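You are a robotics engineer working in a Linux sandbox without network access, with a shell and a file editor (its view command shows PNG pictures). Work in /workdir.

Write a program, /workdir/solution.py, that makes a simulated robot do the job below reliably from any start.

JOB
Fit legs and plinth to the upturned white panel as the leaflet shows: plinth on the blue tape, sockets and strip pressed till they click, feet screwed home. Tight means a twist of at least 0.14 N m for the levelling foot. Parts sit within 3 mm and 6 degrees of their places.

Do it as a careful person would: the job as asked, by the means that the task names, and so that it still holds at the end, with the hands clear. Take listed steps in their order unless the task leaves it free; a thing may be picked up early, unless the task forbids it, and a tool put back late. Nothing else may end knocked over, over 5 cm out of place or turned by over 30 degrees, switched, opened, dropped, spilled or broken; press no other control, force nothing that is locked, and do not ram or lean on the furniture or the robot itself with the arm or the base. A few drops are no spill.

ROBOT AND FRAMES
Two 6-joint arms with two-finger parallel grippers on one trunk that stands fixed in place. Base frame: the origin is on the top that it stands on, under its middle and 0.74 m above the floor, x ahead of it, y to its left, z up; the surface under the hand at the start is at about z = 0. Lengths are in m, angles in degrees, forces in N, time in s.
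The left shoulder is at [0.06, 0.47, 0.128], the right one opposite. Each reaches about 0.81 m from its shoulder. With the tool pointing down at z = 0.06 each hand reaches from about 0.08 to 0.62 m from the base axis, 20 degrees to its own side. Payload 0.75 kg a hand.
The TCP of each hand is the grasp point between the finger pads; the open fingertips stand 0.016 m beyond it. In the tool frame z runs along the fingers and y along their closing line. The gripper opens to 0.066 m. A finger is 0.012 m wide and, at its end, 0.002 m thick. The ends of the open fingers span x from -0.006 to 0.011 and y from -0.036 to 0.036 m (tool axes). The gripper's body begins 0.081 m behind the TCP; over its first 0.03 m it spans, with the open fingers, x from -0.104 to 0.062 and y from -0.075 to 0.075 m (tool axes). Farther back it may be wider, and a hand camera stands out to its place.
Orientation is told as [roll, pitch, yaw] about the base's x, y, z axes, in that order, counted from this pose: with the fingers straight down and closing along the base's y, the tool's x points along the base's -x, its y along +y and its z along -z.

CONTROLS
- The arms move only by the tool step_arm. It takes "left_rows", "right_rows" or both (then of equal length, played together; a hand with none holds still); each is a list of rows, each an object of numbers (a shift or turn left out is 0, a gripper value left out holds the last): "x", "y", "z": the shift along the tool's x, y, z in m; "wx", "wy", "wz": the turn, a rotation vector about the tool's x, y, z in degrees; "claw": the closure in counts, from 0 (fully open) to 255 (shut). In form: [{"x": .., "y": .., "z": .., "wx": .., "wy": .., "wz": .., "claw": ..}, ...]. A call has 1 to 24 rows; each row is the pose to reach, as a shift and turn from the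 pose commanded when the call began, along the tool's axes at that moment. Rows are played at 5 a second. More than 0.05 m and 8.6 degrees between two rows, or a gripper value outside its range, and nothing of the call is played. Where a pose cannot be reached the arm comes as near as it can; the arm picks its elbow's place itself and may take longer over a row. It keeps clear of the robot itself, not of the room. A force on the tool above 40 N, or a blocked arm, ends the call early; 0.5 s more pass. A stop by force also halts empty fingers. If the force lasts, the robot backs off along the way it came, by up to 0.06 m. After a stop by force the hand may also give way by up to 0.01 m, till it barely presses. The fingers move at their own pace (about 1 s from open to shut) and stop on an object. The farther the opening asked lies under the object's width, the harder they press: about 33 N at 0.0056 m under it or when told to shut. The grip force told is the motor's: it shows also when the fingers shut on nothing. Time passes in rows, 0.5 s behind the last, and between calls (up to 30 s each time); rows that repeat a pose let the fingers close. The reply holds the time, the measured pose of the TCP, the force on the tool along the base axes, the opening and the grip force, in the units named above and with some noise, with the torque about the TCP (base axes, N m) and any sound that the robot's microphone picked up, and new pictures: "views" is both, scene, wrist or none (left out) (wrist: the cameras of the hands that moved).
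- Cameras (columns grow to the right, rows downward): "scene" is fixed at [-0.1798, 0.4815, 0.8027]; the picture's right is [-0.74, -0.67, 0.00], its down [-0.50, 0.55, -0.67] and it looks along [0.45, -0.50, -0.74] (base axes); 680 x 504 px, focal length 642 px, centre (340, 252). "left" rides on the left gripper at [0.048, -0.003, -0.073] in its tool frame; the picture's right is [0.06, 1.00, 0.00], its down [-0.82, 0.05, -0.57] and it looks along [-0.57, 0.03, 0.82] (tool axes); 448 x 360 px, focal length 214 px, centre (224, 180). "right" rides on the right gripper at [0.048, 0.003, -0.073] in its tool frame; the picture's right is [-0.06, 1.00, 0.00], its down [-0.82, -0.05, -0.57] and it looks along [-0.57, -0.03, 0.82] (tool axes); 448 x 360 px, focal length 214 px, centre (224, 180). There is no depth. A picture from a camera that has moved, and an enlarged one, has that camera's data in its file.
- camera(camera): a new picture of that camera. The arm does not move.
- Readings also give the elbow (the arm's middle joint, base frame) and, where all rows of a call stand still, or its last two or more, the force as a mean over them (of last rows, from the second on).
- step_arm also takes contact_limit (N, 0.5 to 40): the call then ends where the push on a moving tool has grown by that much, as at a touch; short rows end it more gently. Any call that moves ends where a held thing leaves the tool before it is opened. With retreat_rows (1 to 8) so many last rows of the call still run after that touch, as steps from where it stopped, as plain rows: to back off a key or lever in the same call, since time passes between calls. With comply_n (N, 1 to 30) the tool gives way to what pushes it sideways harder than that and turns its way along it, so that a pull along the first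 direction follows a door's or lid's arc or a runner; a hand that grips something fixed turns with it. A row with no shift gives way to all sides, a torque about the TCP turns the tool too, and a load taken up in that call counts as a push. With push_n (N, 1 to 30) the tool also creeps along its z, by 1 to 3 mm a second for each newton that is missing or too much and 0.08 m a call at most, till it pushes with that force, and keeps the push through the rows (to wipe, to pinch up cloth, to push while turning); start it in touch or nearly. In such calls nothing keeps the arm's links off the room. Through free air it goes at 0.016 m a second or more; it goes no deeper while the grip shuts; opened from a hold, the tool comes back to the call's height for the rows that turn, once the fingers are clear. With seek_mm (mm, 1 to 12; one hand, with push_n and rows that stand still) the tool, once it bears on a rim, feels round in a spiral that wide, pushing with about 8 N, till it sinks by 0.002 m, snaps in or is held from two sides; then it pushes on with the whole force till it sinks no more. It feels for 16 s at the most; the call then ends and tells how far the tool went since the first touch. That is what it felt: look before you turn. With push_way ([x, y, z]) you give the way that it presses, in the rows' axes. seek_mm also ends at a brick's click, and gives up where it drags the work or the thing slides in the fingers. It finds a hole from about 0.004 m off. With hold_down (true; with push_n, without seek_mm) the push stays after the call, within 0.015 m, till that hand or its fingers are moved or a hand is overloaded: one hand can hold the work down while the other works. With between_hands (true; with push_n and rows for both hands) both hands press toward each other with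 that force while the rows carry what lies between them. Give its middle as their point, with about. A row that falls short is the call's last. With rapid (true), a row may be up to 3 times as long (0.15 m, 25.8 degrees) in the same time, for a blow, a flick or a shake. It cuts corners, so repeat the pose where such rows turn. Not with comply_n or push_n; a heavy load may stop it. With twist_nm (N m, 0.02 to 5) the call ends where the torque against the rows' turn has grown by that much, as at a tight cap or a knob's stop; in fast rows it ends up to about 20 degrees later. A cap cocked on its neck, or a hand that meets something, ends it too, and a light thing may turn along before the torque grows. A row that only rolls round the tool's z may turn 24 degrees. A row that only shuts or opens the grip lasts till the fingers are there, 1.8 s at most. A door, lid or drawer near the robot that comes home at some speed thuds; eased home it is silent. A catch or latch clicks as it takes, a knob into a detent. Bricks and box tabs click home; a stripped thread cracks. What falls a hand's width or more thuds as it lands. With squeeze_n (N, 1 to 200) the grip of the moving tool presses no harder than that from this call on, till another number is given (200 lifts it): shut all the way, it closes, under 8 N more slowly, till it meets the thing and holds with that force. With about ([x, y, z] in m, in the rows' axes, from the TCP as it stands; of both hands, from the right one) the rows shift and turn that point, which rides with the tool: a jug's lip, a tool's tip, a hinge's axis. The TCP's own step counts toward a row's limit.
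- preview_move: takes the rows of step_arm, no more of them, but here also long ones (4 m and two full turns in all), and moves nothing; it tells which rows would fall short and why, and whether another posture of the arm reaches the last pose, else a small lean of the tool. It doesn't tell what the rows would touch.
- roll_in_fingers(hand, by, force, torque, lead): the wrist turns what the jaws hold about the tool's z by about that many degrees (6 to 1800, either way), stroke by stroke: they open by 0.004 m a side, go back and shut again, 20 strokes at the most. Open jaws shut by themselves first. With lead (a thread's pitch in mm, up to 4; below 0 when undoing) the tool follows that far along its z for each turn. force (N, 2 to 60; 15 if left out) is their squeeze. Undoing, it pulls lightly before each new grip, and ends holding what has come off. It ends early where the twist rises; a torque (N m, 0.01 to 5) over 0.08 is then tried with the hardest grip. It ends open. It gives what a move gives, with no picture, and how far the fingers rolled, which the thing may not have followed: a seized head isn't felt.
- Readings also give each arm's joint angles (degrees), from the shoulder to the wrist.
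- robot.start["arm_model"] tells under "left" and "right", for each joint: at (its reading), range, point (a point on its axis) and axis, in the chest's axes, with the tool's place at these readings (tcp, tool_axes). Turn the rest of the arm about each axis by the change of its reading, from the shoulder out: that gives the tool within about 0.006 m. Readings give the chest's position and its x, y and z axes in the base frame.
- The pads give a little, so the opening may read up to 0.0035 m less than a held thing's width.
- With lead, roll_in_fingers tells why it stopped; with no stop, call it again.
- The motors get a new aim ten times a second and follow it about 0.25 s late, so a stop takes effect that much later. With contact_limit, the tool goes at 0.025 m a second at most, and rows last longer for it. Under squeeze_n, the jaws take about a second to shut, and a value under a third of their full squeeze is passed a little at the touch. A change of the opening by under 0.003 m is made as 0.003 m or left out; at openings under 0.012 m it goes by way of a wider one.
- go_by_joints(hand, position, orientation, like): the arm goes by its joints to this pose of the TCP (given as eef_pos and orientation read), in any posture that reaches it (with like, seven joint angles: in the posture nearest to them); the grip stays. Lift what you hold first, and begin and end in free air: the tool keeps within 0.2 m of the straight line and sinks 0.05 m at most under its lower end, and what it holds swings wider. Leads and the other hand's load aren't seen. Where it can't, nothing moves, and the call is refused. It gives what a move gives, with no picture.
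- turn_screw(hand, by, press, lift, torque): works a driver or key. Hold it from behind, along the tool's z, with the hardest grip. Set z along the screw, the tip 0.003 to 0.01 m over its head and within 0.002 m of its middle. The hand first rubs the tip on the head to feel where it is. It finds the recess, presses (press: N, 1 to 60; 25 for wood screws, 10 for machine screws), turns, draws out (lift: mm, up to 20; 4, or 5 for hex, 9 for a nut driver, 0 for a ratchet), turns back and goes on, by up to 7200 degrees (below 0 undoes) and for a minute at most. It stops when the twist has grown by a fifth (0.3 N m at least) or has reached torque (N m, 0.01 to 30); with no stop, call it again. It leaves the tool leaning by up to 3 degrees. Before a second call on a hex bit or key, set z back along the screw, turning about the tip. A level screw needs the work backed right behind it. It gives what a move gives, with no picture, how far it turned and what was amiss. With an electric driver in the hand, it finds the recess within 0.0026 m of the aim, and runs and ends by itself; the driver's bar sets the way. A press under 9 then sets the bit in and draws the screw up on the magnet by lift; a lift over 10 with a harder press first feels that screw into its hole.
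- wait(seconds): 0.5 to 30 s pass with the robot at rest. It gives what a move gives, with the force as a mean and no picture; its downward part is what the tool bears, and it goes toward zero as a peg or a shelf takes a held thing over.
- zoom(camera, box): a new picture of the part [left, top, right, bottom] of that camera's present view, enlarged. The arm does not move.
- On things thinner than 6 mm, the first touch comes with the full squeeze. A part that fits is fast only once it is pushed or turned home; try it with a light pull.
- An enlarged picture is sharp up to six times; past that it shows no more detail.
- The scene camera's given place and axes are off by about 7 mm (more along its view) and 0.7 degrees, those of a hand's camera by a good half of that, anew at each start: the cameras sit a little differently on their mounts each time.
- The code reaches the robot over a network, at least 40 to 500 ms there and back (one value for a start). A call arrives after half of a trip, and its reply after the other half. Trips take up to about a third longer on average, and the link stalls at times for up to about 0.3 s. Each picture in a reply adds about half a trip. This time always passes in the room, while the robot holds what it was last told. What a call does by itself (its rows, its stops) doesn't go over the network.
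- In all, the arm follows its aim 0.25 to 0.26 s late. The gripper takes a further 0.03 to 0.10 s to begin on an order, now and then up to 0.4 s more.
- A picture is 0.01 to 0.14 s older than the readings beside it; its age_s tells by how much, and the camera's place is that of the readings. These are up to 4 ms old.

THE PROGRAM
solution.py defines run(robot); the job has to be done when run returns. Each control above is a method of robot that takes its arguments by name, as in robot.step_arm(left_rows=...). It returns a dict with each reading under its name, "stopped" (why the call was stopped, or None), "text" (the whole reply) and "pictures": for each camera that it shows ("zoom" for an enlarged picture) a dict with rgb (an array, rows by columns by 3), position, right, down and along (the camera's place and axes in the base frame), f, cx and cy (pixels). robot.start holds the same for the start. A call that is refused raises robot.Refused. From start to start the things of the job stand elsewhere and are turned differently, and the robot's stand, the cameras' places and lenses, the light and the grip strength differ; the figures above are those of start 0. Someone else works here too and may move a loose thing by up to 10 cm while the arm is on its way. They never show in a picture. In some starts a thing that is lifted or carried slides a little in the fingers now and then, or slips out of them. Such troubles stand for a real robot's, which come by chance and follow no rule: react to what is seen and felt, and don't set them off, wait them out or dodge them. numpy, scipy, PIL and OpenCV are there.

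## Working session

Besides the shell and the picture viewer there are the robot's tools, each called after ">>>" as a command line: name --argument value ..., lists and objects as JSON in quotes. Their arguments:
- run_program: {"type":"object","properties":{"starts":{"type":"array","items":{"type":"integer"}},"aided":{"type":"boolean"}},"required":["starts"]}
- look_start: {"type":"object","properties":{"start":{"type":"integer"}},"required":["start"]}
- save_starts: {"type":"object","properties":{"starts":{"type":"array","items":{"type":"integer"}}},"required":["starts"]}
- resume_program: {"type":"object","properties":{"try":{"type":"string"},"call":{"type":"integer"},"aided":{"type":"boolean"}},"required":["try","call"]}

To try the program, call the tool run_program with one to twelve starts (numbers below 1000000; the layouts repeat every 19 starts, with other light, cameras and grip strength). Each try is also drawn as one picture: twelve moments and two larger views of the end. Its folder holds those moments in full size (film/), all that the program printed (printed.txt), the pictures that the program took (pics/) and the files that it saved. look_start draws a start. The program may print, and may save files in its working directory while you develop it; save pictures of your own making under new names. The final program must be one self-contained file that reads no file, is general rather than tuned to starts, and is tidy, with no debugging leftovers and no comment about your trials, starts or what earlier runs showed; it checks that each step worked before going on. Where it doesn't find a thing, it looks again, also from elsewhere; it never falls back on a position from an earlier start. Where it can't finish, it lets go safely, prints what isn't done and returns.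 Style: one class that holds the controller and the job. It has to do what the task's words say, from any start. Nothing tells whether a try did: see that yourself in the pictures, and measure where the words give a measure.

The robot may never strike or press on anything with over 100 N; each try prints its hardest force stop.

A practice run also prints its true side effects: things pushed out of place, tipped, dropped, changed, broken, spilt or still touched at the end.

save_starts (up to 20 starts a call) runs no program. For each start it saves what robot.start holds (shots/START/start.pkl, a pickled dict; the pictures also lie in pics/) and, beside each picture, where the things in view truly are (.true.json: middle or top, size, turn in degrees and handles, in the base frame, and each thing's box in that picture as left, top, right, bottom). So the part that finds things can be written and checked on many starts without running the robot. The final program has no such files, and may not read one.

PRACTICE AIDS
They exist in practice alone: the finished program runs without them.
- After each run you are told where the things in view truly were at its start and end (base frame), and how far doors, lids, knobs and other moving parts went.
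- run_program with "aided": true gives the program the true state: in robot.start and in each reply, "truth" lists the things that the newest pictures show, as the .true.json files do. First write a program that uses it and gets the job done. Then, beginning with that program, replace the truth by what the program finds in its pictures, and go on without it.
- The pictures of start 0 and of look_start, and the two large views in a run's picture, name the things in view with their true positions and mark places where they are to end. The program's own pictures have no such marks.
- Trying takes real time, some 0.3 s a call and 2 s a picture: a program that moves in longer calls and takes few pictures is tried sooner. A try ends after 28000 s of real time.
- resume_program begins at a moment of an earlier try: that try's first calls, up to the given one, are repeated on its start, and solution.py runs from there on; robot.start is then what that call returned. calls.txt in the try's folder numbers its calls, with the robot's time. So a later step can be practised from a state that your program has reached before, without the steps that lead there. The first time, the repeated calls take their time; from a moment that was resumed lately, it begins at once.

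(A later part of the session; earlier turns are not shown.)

View /workdir/tmp/a.png

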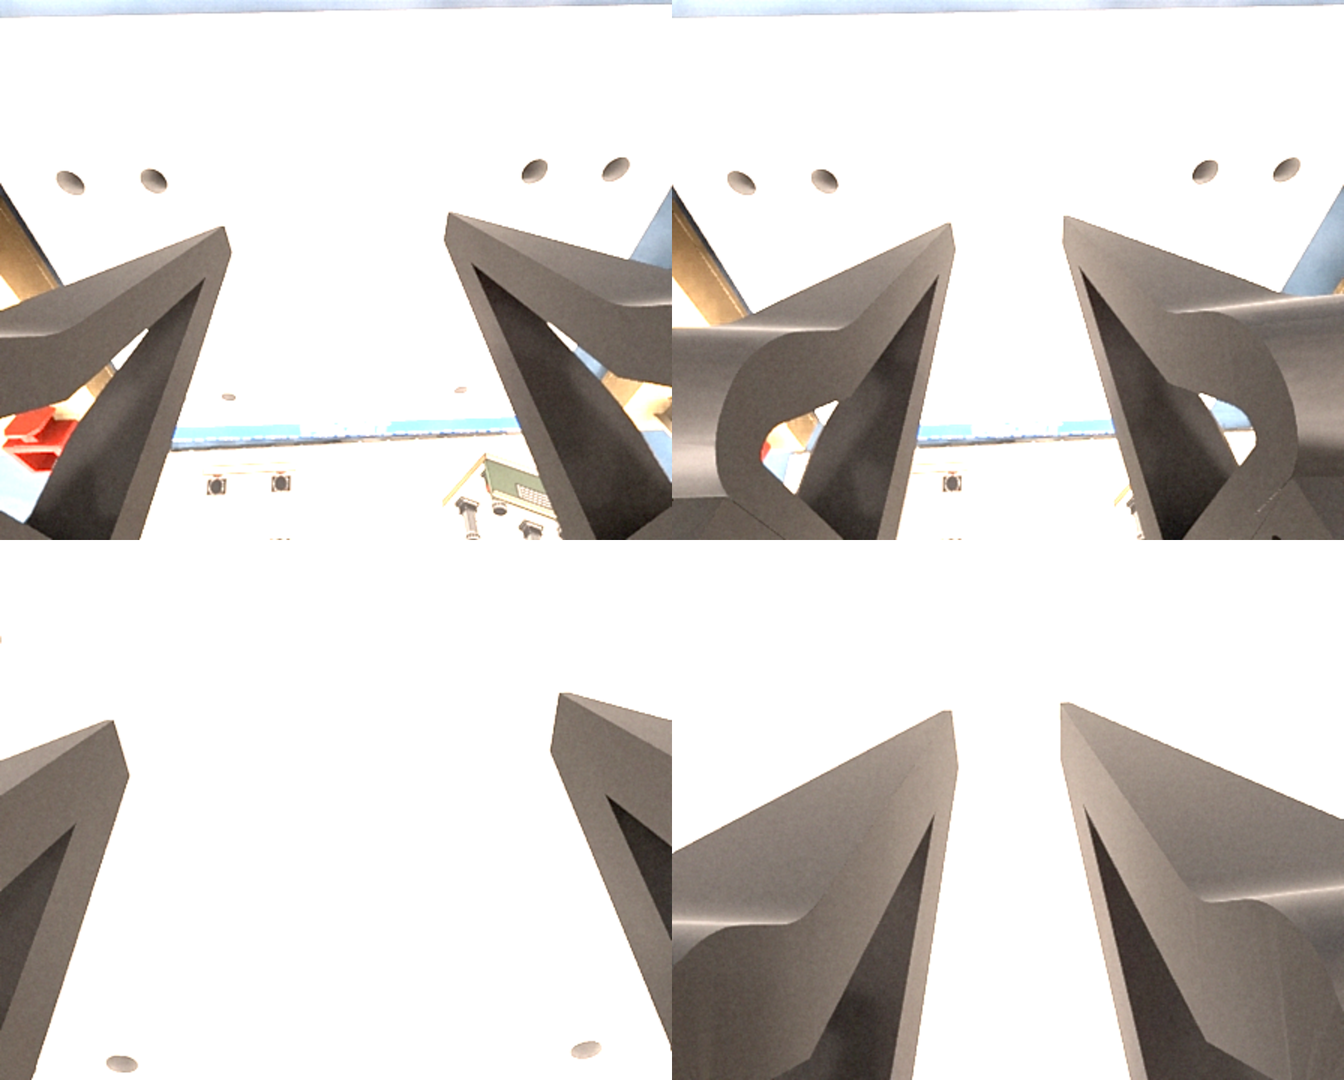

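```bash
cd /workdir && ls && ls runs tmp src && cat tmp/vis0.py
```

```text
pics
runs
shots
solution.py
src
start0
tmp
runs:
002_start1
003_start2
004_start2
005_start2
006_start1
006_start18
006_start3
007_start2
008_start5
009_start2

src:
dev0.py
exp.py

tmp:
a.png
b.png
c.png
f1.py
f2.py
grid.py
kin1.py
kin2.py
m0.png
m1.png
m2.png
m3.png
m4.png
mont.py
pfit.py
plot.py
util.py
vis0.py
import numpy as np, cv2
from scipy.spatial.transform import Rotation as Rot
from scipy.spatial import ConvexHull
from types import SimpleNamespace as NS
MM=1e-3
def pose(p=(0,0,0),R=None):
    T=np.eye(4); T[:3,3]=p
    if R is not None: T[:3,:3]=R
    return T
def rz(d): return Rot.from_euler('z',d,degrees=True).as_matrix()
def tf(T,X): return X@T[:3,:3].T+T[:3,3]
def inv(T): return pose(-T[:3,:3].T@T[:3,3],T[:3,:3].T)
def bump(T,d): return T@pose(d[:3],Rot.from_rotvec(d[3:]).as_matrix())
def diff(A,B):
    D=inv(A)@B; return np.r_[D[:3,3],Rot.from_matrix(D[:3,:3]).as_rotvec()]
def line(a,b,step=2.0,trim=1.0):
    a,b=np.array(a,float),np.array(b,float); L=np.linalg.norm(b-a); n=max(2,int(L/step))
    t=(b-a)/L; s=np.linspace(trim,L-trim,n)
    return np.c_[(a+s[:,None]*t)*MM,np.tile(t,(n,1))]
def rect(x0,x1,y0,y1,z,**k):
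    c=[(x0,y0,z),(x1,y0,z),(x1,y1,z),(x0,y1,z)]
    return np.vstack([line(c[i],c[(i+1)%4],**k) for i in range(4)])
def boxe(x0,x1,y0,y1,z0,z1,**k):
    return np.vstack([rect(x0,x1,y0,y1,z0,**k),rect(x0,x1,y0,y1,z1,**k)]+[line((x,y,z0),(x,y,z1),**k) for x in(x0,x1) for y in(y0,y1)])
def circ(x,y,z,r,n=16):
    a=np.arange(n)*2*np.pi/n
    return np.c_[(x+r*np.cos(a))*MM,(y+r*np.sin(a))*MM,np.full(n,z*MM),-np.sin(a),np.cos(a),0*a]
def hull(V):
    e=ConvexHull(np.array(V,float)*MM).equations
    return np.unique(e.round(7),axis=0)
def box(x0,x1,y0,y1,z0,z1): return hull([(x,y,z) for x in(x0,x1) for y in(y0,y1) for z in(z0,z1)])
def cyl(x,y,r,z0,z1,n=16): return hull([(x+r*np.cos(a),y+r*np.sin(a),z) for a in np.arange(n)*2*np.pi/n for z in(z0,z1)])
def blocked(blocks,T,eye,X,grow):
    Ti=inv(T); e=tf(Ti,eye); D=tf(Ti,X)-e; out=np.zeros(len(X),bool)
    for P in blocks:
        den=D@P[:,:3].T; num=grow-(P[:,:3]@e+P[:,3])
        t=num/np.where(np.abs(den)<1e-12,1e-12,den)
        t0=np.where(den<0,t,0).max(1); t1=np.where(den>=0,t,1).min(1)
        out|=np.maximum(t0,0)<np.minimum(t1,1)
    return out
def campose(p): return pose(p['position'],Rot.from_matrix(np.c_[p['right'],p['down'],p['along']]).as_matrix())
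def view(p,T=None):
    im=np.log(p['rgb'].astype(np.float32)+25)
    return NS(T=campose(p) if T is None else T,f=p['f'],c=np.array([p['cx'],p['cy']])-0.5,rgb=p['rgb'],im=cv2.GaussianBlur(im,(0,0),0.7),mask=None)
def project(v,X):
    Y=tf(inv(v.T),X); return Y[:,:2]/np.maximum(Y[:,2:],1e-3)*v.f+v.c,Y
def measure(v,shape,T,reach,others=()):
    E=shape.edges; X=tf(T,E[:,:3]); u,Y=project(v,X); h,w=v.im.shape[:2]
    ok=(Y[:,2]>0.02)&(u[:,0]>3)&(u[:,0]<w-4)&(u[:,1]>3)&(u[:,1]<h-4)
    if v.mask is not None:
        i=np.flatnonzero(ok); ok[i]=~v.mask[u[i,1].astype(int),u[i,0].astype(int)]
    i=np.flatnonzero(ok)
    i=i[~blocked(shape.blocks,T,v.T[:3,3],X[i],-0.0003)]
    for s,To in others: i=i[~blocked(s.blocks,To,v.T[:3,3],X[i],0.001)]
    if len(i)==0: return None
    t=project(v,X[i]+1e-4*E[i,3:6]@T[:3,:3].T)[0]-u[i]
    ln=np.linalg.norm(t,axis=1); keep=ln>0.25e-4*v.f/Y[i,2]; i=i[keep]; t=t[keep]/ln[keep,None]
    if len(i)==0: return None
    n=np.c_[-t[:,1],t[:,0]]
    L=int(np.clip(np.ceil(reach*v.f/np.median(Y[i,2])),3,40)); s=np.arange(-L-1,L+1.1,0.5)
    prof=0
    for o in(-1.5,0,1.5):
        P=(u[i]+o*t)[:,None]+s[None,:,None]*n[:,None]
        P=P.astype(np.float32); prof=prof+cv2.remap(v.im,P[...,0],P[...,1],cv2.INTER_LINEAR,borderMode=cv2.BORDER_REPLICATE)/3
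    g=np.linalg.norm(prof[:,2:]-prof[:,:-2],axis=2); s=s[1:-1]
    pk=(g[:,1:-1]>=g[:,:-2])&(g[:,1:-1]>g[:,2:])
    sc=pk*np.sqrt(g[:,1:-1])*np.exp(-0.5*(s[1:-1]/(0.7*L))**2)
    k=sc.argmax(1)+1; r=np.arange(len(i)); a,b,c=g[r,k-1],g[r,k],g[r,k+1]
    off=s[k]+0.25*(a-c)/np.minimum(a-2*b+c,-1e-6)
    good=(sc.max(1)>0)&(b>0.03)
    return NS(i=i,n=n,q=u[i]+off[:,None]*n,w=good*np.clip(b/0.15,0,1),u=u[i],off=off)
def fit(views,shape,T0,sig,reaches=(0.01,0.006,0.003,0.0015,0.001),others=(),T=None):
    T=T0.copy() if T is None else T; W=np.diag(1/np.asarray(sig,float)**2)
    for reach in reaches:
        ms=[(v,measure(v,shape,T,reach,others)) for v in views]
        for it in range(4):
            H=W.copy(); g=-W@diff(T0,T); res=[]
            for v,m in ms:
                if m is None: continue
                P=shape.edges[m.i,:3]; u,Y=project(v,tf(T,P)); r=((m.q-u)*m.n).sum(1)
                a=np.c_[m.n,-(m.n*Y[:,:2]).sum(1)/Y[:,2]]*(v.f/Y[:,2:])
                a=a@(v.T[:3,:3].T@T[:3,:3]); J=np.c_[a,np.cross(P,a)]
                sc=np.maximum(0.6,reach*v.f/Y[:,2]*0.25)
                w=m.w/(1+(r/sc)**2)**2/sc**2*0.3
                H+=J.T@(J*w[:,None]); g+=J.T@(w*r); res.append(np.where(m.w>0,r,9))
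            T=bump(T,np.linalg.solve(H,g))
    res=np.concatenate(res) if res else np.zeros(0)
    return NS(T=T,cov=np.linalg.inv(H),res=res,ms=ms)
def draw(v,items,scale=2):
    im=cv2.resize(v.rgb,None,fx=scale,fy=scale,interpolation=cv2.INTER_CUBIC)
    for shape,T in items:
        X=tf(T,shape.edges[:,:3]); u,Y=project(v,X); ok=(Y[:,2]>0.01)
        for s,To in items: ok&=~blocked(s.blocks,To,v.T[:3,3],X,-0.0003)
        for q in u[ok]:
            if np.abs(q).max()<5000: cv2.circle(im,tuple(((q+0.5)*scale*16-8).astype(int)),14,(0,255,0),-1,cv2.LINE_AA,4)
    return im
```

```bash
cd /workdir && cat src/dev0.py && cat src/exp.py && cat tmp/util.py tmp/grid.py
```

```text
import pickle, time
R0=np.diag([-1.,1,-1])
def rpy(o): return Rot.from_euler('xyz',o,degrees=True).as_matrix()@R0
JOINTS=[0,1,3,4,5,6]
class Ctl:
    def __init__(s,robot):
        s.robot=robot; s.log=[]; s.arms={}
        for h in('left','right'):
            m=robot.start['arm_model'][h]; chest=np.array(robot.start['chest position'])*[0,0,1]
            ax=np.array(m['axis'])[JOINTS]
            a=NS(name=h,axes=ax/np.linalg.norm(ax,axis=1)[:,None],points=np.array(m['point'])[JOINTS]+chest,at=np.radians(m['at'])[JOINTS],
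                 limits=np.radians(m['range'])[JOINTS],home=pose(np.array(m['tcp'])+chest,Rot.from_matrix(np.array(m['tool_axes']).T).as_matrix()),
                 offset=np.zeros(6),sag=np.radians([0,1.3,0.42,0,0,0]),band=np.radians([0.2,1.0,0.5,0.2,0.3,0.3]),cmd=None)
            s.arms[h]=a
        s.read(robot.start)
    def chain(s,a,q):
        T=np.eye(4); ax=[];pt=[]
        for R,w,c in zip(Rot.from_rotvec(a.axes*(q-a.at)[:,None]).as_matrix(),a.axes,a.points):
            ax.append(T[:3,:3]@w); pt.append(tf(T,c)); T=T@pose(c-R@c,R)
        T=T@a.home; ax=np.array(ax)
        return T,np.c_[np.cross(ax,T[:3,3]-pt),ax].T
    def fk(s,a,q): return s.chain(a,q)[0]
    def ik(s,a,T,q):
        q=q.copy()
        for i in range(40):
            A,J=s.chain(a,q); e=np.r_[T[:3,3]-A[:3,3],Rot.from_matrix(T[:3,:3]@A[:3,:3].T).as_rotvec()]
            if np.abs(e).max()<1e-6: return q
            d=J.T@np.linalg.solve(J@J.T+1e-6*np.eye(6),e); q=np.clip(q+d*min(1,0.4/np.abs(d).max()),*a.limits.T)
        return None
    def read(s,r):
        s.last=r
        for h,a in s.arms.items():
            q=np.radians(r[h+'_joint angles'])[JOINTS]; a.T=pose(r[h+'_eef_pos'],rpy(r[h+'_orientation']))
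            a.q=s.ik(a,a.T,q); a.q=q if a.q is None else a.q; a.F=np.array(r[h+'_contact_force']); a.width=r[h+'_grip_width']
    def call(s,name,**k):
        r=getattr(s.robot,name)(**k)
        if 'left_eef_pos' in r: s.read(r)
        s.log.append((name,k,{a:b for a,b in r.items()},{h:(a.q.copy(),None if a.cmd is None else a.cmd.copy()) for h,a in s.arms.items()}))
        if r.get('stopped'): print('STOPPED',r['stopped'])
        return r
    def jump(s,a,p,o):
        s.call('go_by_joints',hand=a.name,position=list(map(float,p)),orientation=list(map(float,o)))
        a.cmd=s.ik(a,pose(p,rpy(o)),a.q)
    def play(s,a,qs,claw=None,**k):
        for i in range(0,len(qs),24):
            T0=s.fk(a,a.cmd); rows=[]
            for q in qs[i:i+24]:
                d=diff(T0,s.fk(a,q)); rows.append(dict(zip(['x','y','z','wx','wy','wz'],map(float,np.r_[d[:3],np.degrees(d[3:])]))))
                if claw is not None: rows[-1]['claw']=claw
            a.cmd=q; r=s.call('step_arm',**{a.name+'_rows':rows},**k)
        return r
    def follow(s,a,path,**k):
        prev=a.q; side=np.clip((a.sag-(a.q-a.cmd))/a.band,-1,1); cmds=[]; run=np.zeros(6)
        for q in path:
            dq=q-prev; prev=q; run=np.where(run*dq>0,run+dq,dq)
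            side=np.clip(side+dq/np.radians(0.03),-1,1); cmds.append(q-a.sag+side*a.band)
        r=s.play(a,cmds,**k)
        err=(a.q-path[-1])*(np.abs(run)>np.radians(0.05))
        a.sag+=0.6*err; a.band=np.clip(a.band-0.3*err*side,0.001,0.03)
        return r
    def glide(s,a,T,step=0.03,**k):
        A=s.fk(a,a.q); d=diff(A,T); n=int(max(1,np.ceil(np.linalg.norm(d[:3])/step),np.ceil(np.degrees(np.linalg.norm(d[3:]))/6)))
        path=[];q=a.q
        for i in range(n):
            q=s.ik(a,bump(A,d*(i+1)/n),q); path.append(q)
        r=s.follow(a,path,**k)
        print(a.name,T[:3,3].round(4),'err',((a.T[:3,3]-T[:3,3])*1000).round(1),np.degrees(diff(T,a.T)[3:]).round(2),'sag',np.degrees(a.sag).round(2),'band',np.degrees(a.band).round(2),a.F)
        return r
    def zoom(s,a,u,v,z):
        w,h=448/z,360/z; l=int(np.clip(u-w/2,0,448-w)); t=int(np.clip(v-h/2,0,360-h))
        return s.call('zoom',camera=a.name,box=[l,t,int(l+w),int(t+h)])['pictures']['zoom']
np.set_printoptions(suppress=True,linewidth=200)
def run(robot):
    s=Ctl(robot); L,R=s.arms['left'],s.arms['right']
    s.jump(L,[0.3,0.3,0.22],[0,0,0]); s.jump(R,[0.38,-0.22,0.22],[0,0,0])
    def shot(a,X,yaw,tilt,back,z,side=0):
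        Rm=rz(yaw)@rpy([0,-tilt,0]); cam=np.array([0.048,0,-0.073]); d=Rot.from_euler('y',-17,degrees=True).apply([0,0,1.])
        p=np.array(X)-Rm@(cam+d*back); o=Rot.from_matrix(Rm@R0).as_euler('xyz',degrees=True)
        print(p.round(3),o.round(0))
        try:
            s.jump(a,np.r_[p[:2],max(p[2],0.17)],o); s.jump(a,p,o)
        except Exception as e: print(e); return
        s.zoom(a,224+side,112,z)
        s.jump(a,np.r_[p[:2],max(p[2],0.17)],o)
    shot(R,[0.434,-0.345,0.08],-90,-10,0.17,3.5)
    shot(R,[0.434,-0.345,0.06],-90,45,0.17,2.5)
    shot(R,[0.434,-0.345,0.06],-50,25,0.19,2.5)
    shot(R,[0.446,-0.18,0.035],0,-15,0.17,3)
    shot(R,[0.446,-0.18,0.035],0,30,0.2,3)
    shot(R,[0.446,-0.18,0.035],-90,45,0.17,3)
    shot(R,[0.344,-0.355,0.07],-90,20,0.25,1)
    shot(L,[0.205,0.40,0.03],0,50,0.17,5)
    shot(L,[0.444,0.222,0.05],0,-15,0.17,4)
    shot(L,[0.444,0.222,0.045],90,45,0.18,3)
    shot(L,[0.444,0.274,0.045],0,20,0.22,1.8)
    shot(L,[0.3,0.229,0.097],0,-15,0.15,5)
    pickle.dump(s.log,open('log.pkl','wb'))
import json,numpy as np,cv2,pickle,glob
from PIL import Image
def load(path):
    p=json.load(open(path[:-4]+'.json'))
    for k in('position','right','down','along'): p[k]=np.array(p[k])
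    p['rgb']=np.array(Image.open(path).convert('RGB'))
    return p
def proj(p,X):
    d=np.asarray(X,float)-p['position']; z=d@p['along']
    return np.stack([p['cx']+p['f']*(d@p['right'])/z, p['cy']+p['f']*(d@p['down'])/z],-1)
def back(p,u,v,z):
    d=p['along']+p['right']*(u-p['cx'])/p['f']+p['down']*(v-p['cy'])/p['f']
    return p['position']+d*(z-p['position'][2])/d[2]
import sys
from PIL import Image, ImageDraw
def grid(files,out,cols=2,scale=1.0,rot=0):
    ims=[Image.open(f).convert('RGB').rotate(rot) for f in files]
    w=max(i.width for i in ims);h=max(i.height for i in ims)
    rows=(len(ims)+cols-1)//cols
    o=Image.new('RGB',(w*cols,h*rows))
    for k,m in enumerate(ims):
        d=ImageDraw.Draw(m); d.text((3,3),files[k].split('/')[-1][:-4],fill=(255,255,0))
        o.paste(m,(w*(k%cols),h*(k//cols)))
    if scale!=1: o=o.resize((int(o.width*scale),int(o.height*scale)),Image.LANCZOS)
    o.save(out)
if __name__=='__main__':
    grid(sys.argv[4:],sys.argv[1],int(sys.argv[2]),float(sys.argv[3]))
```

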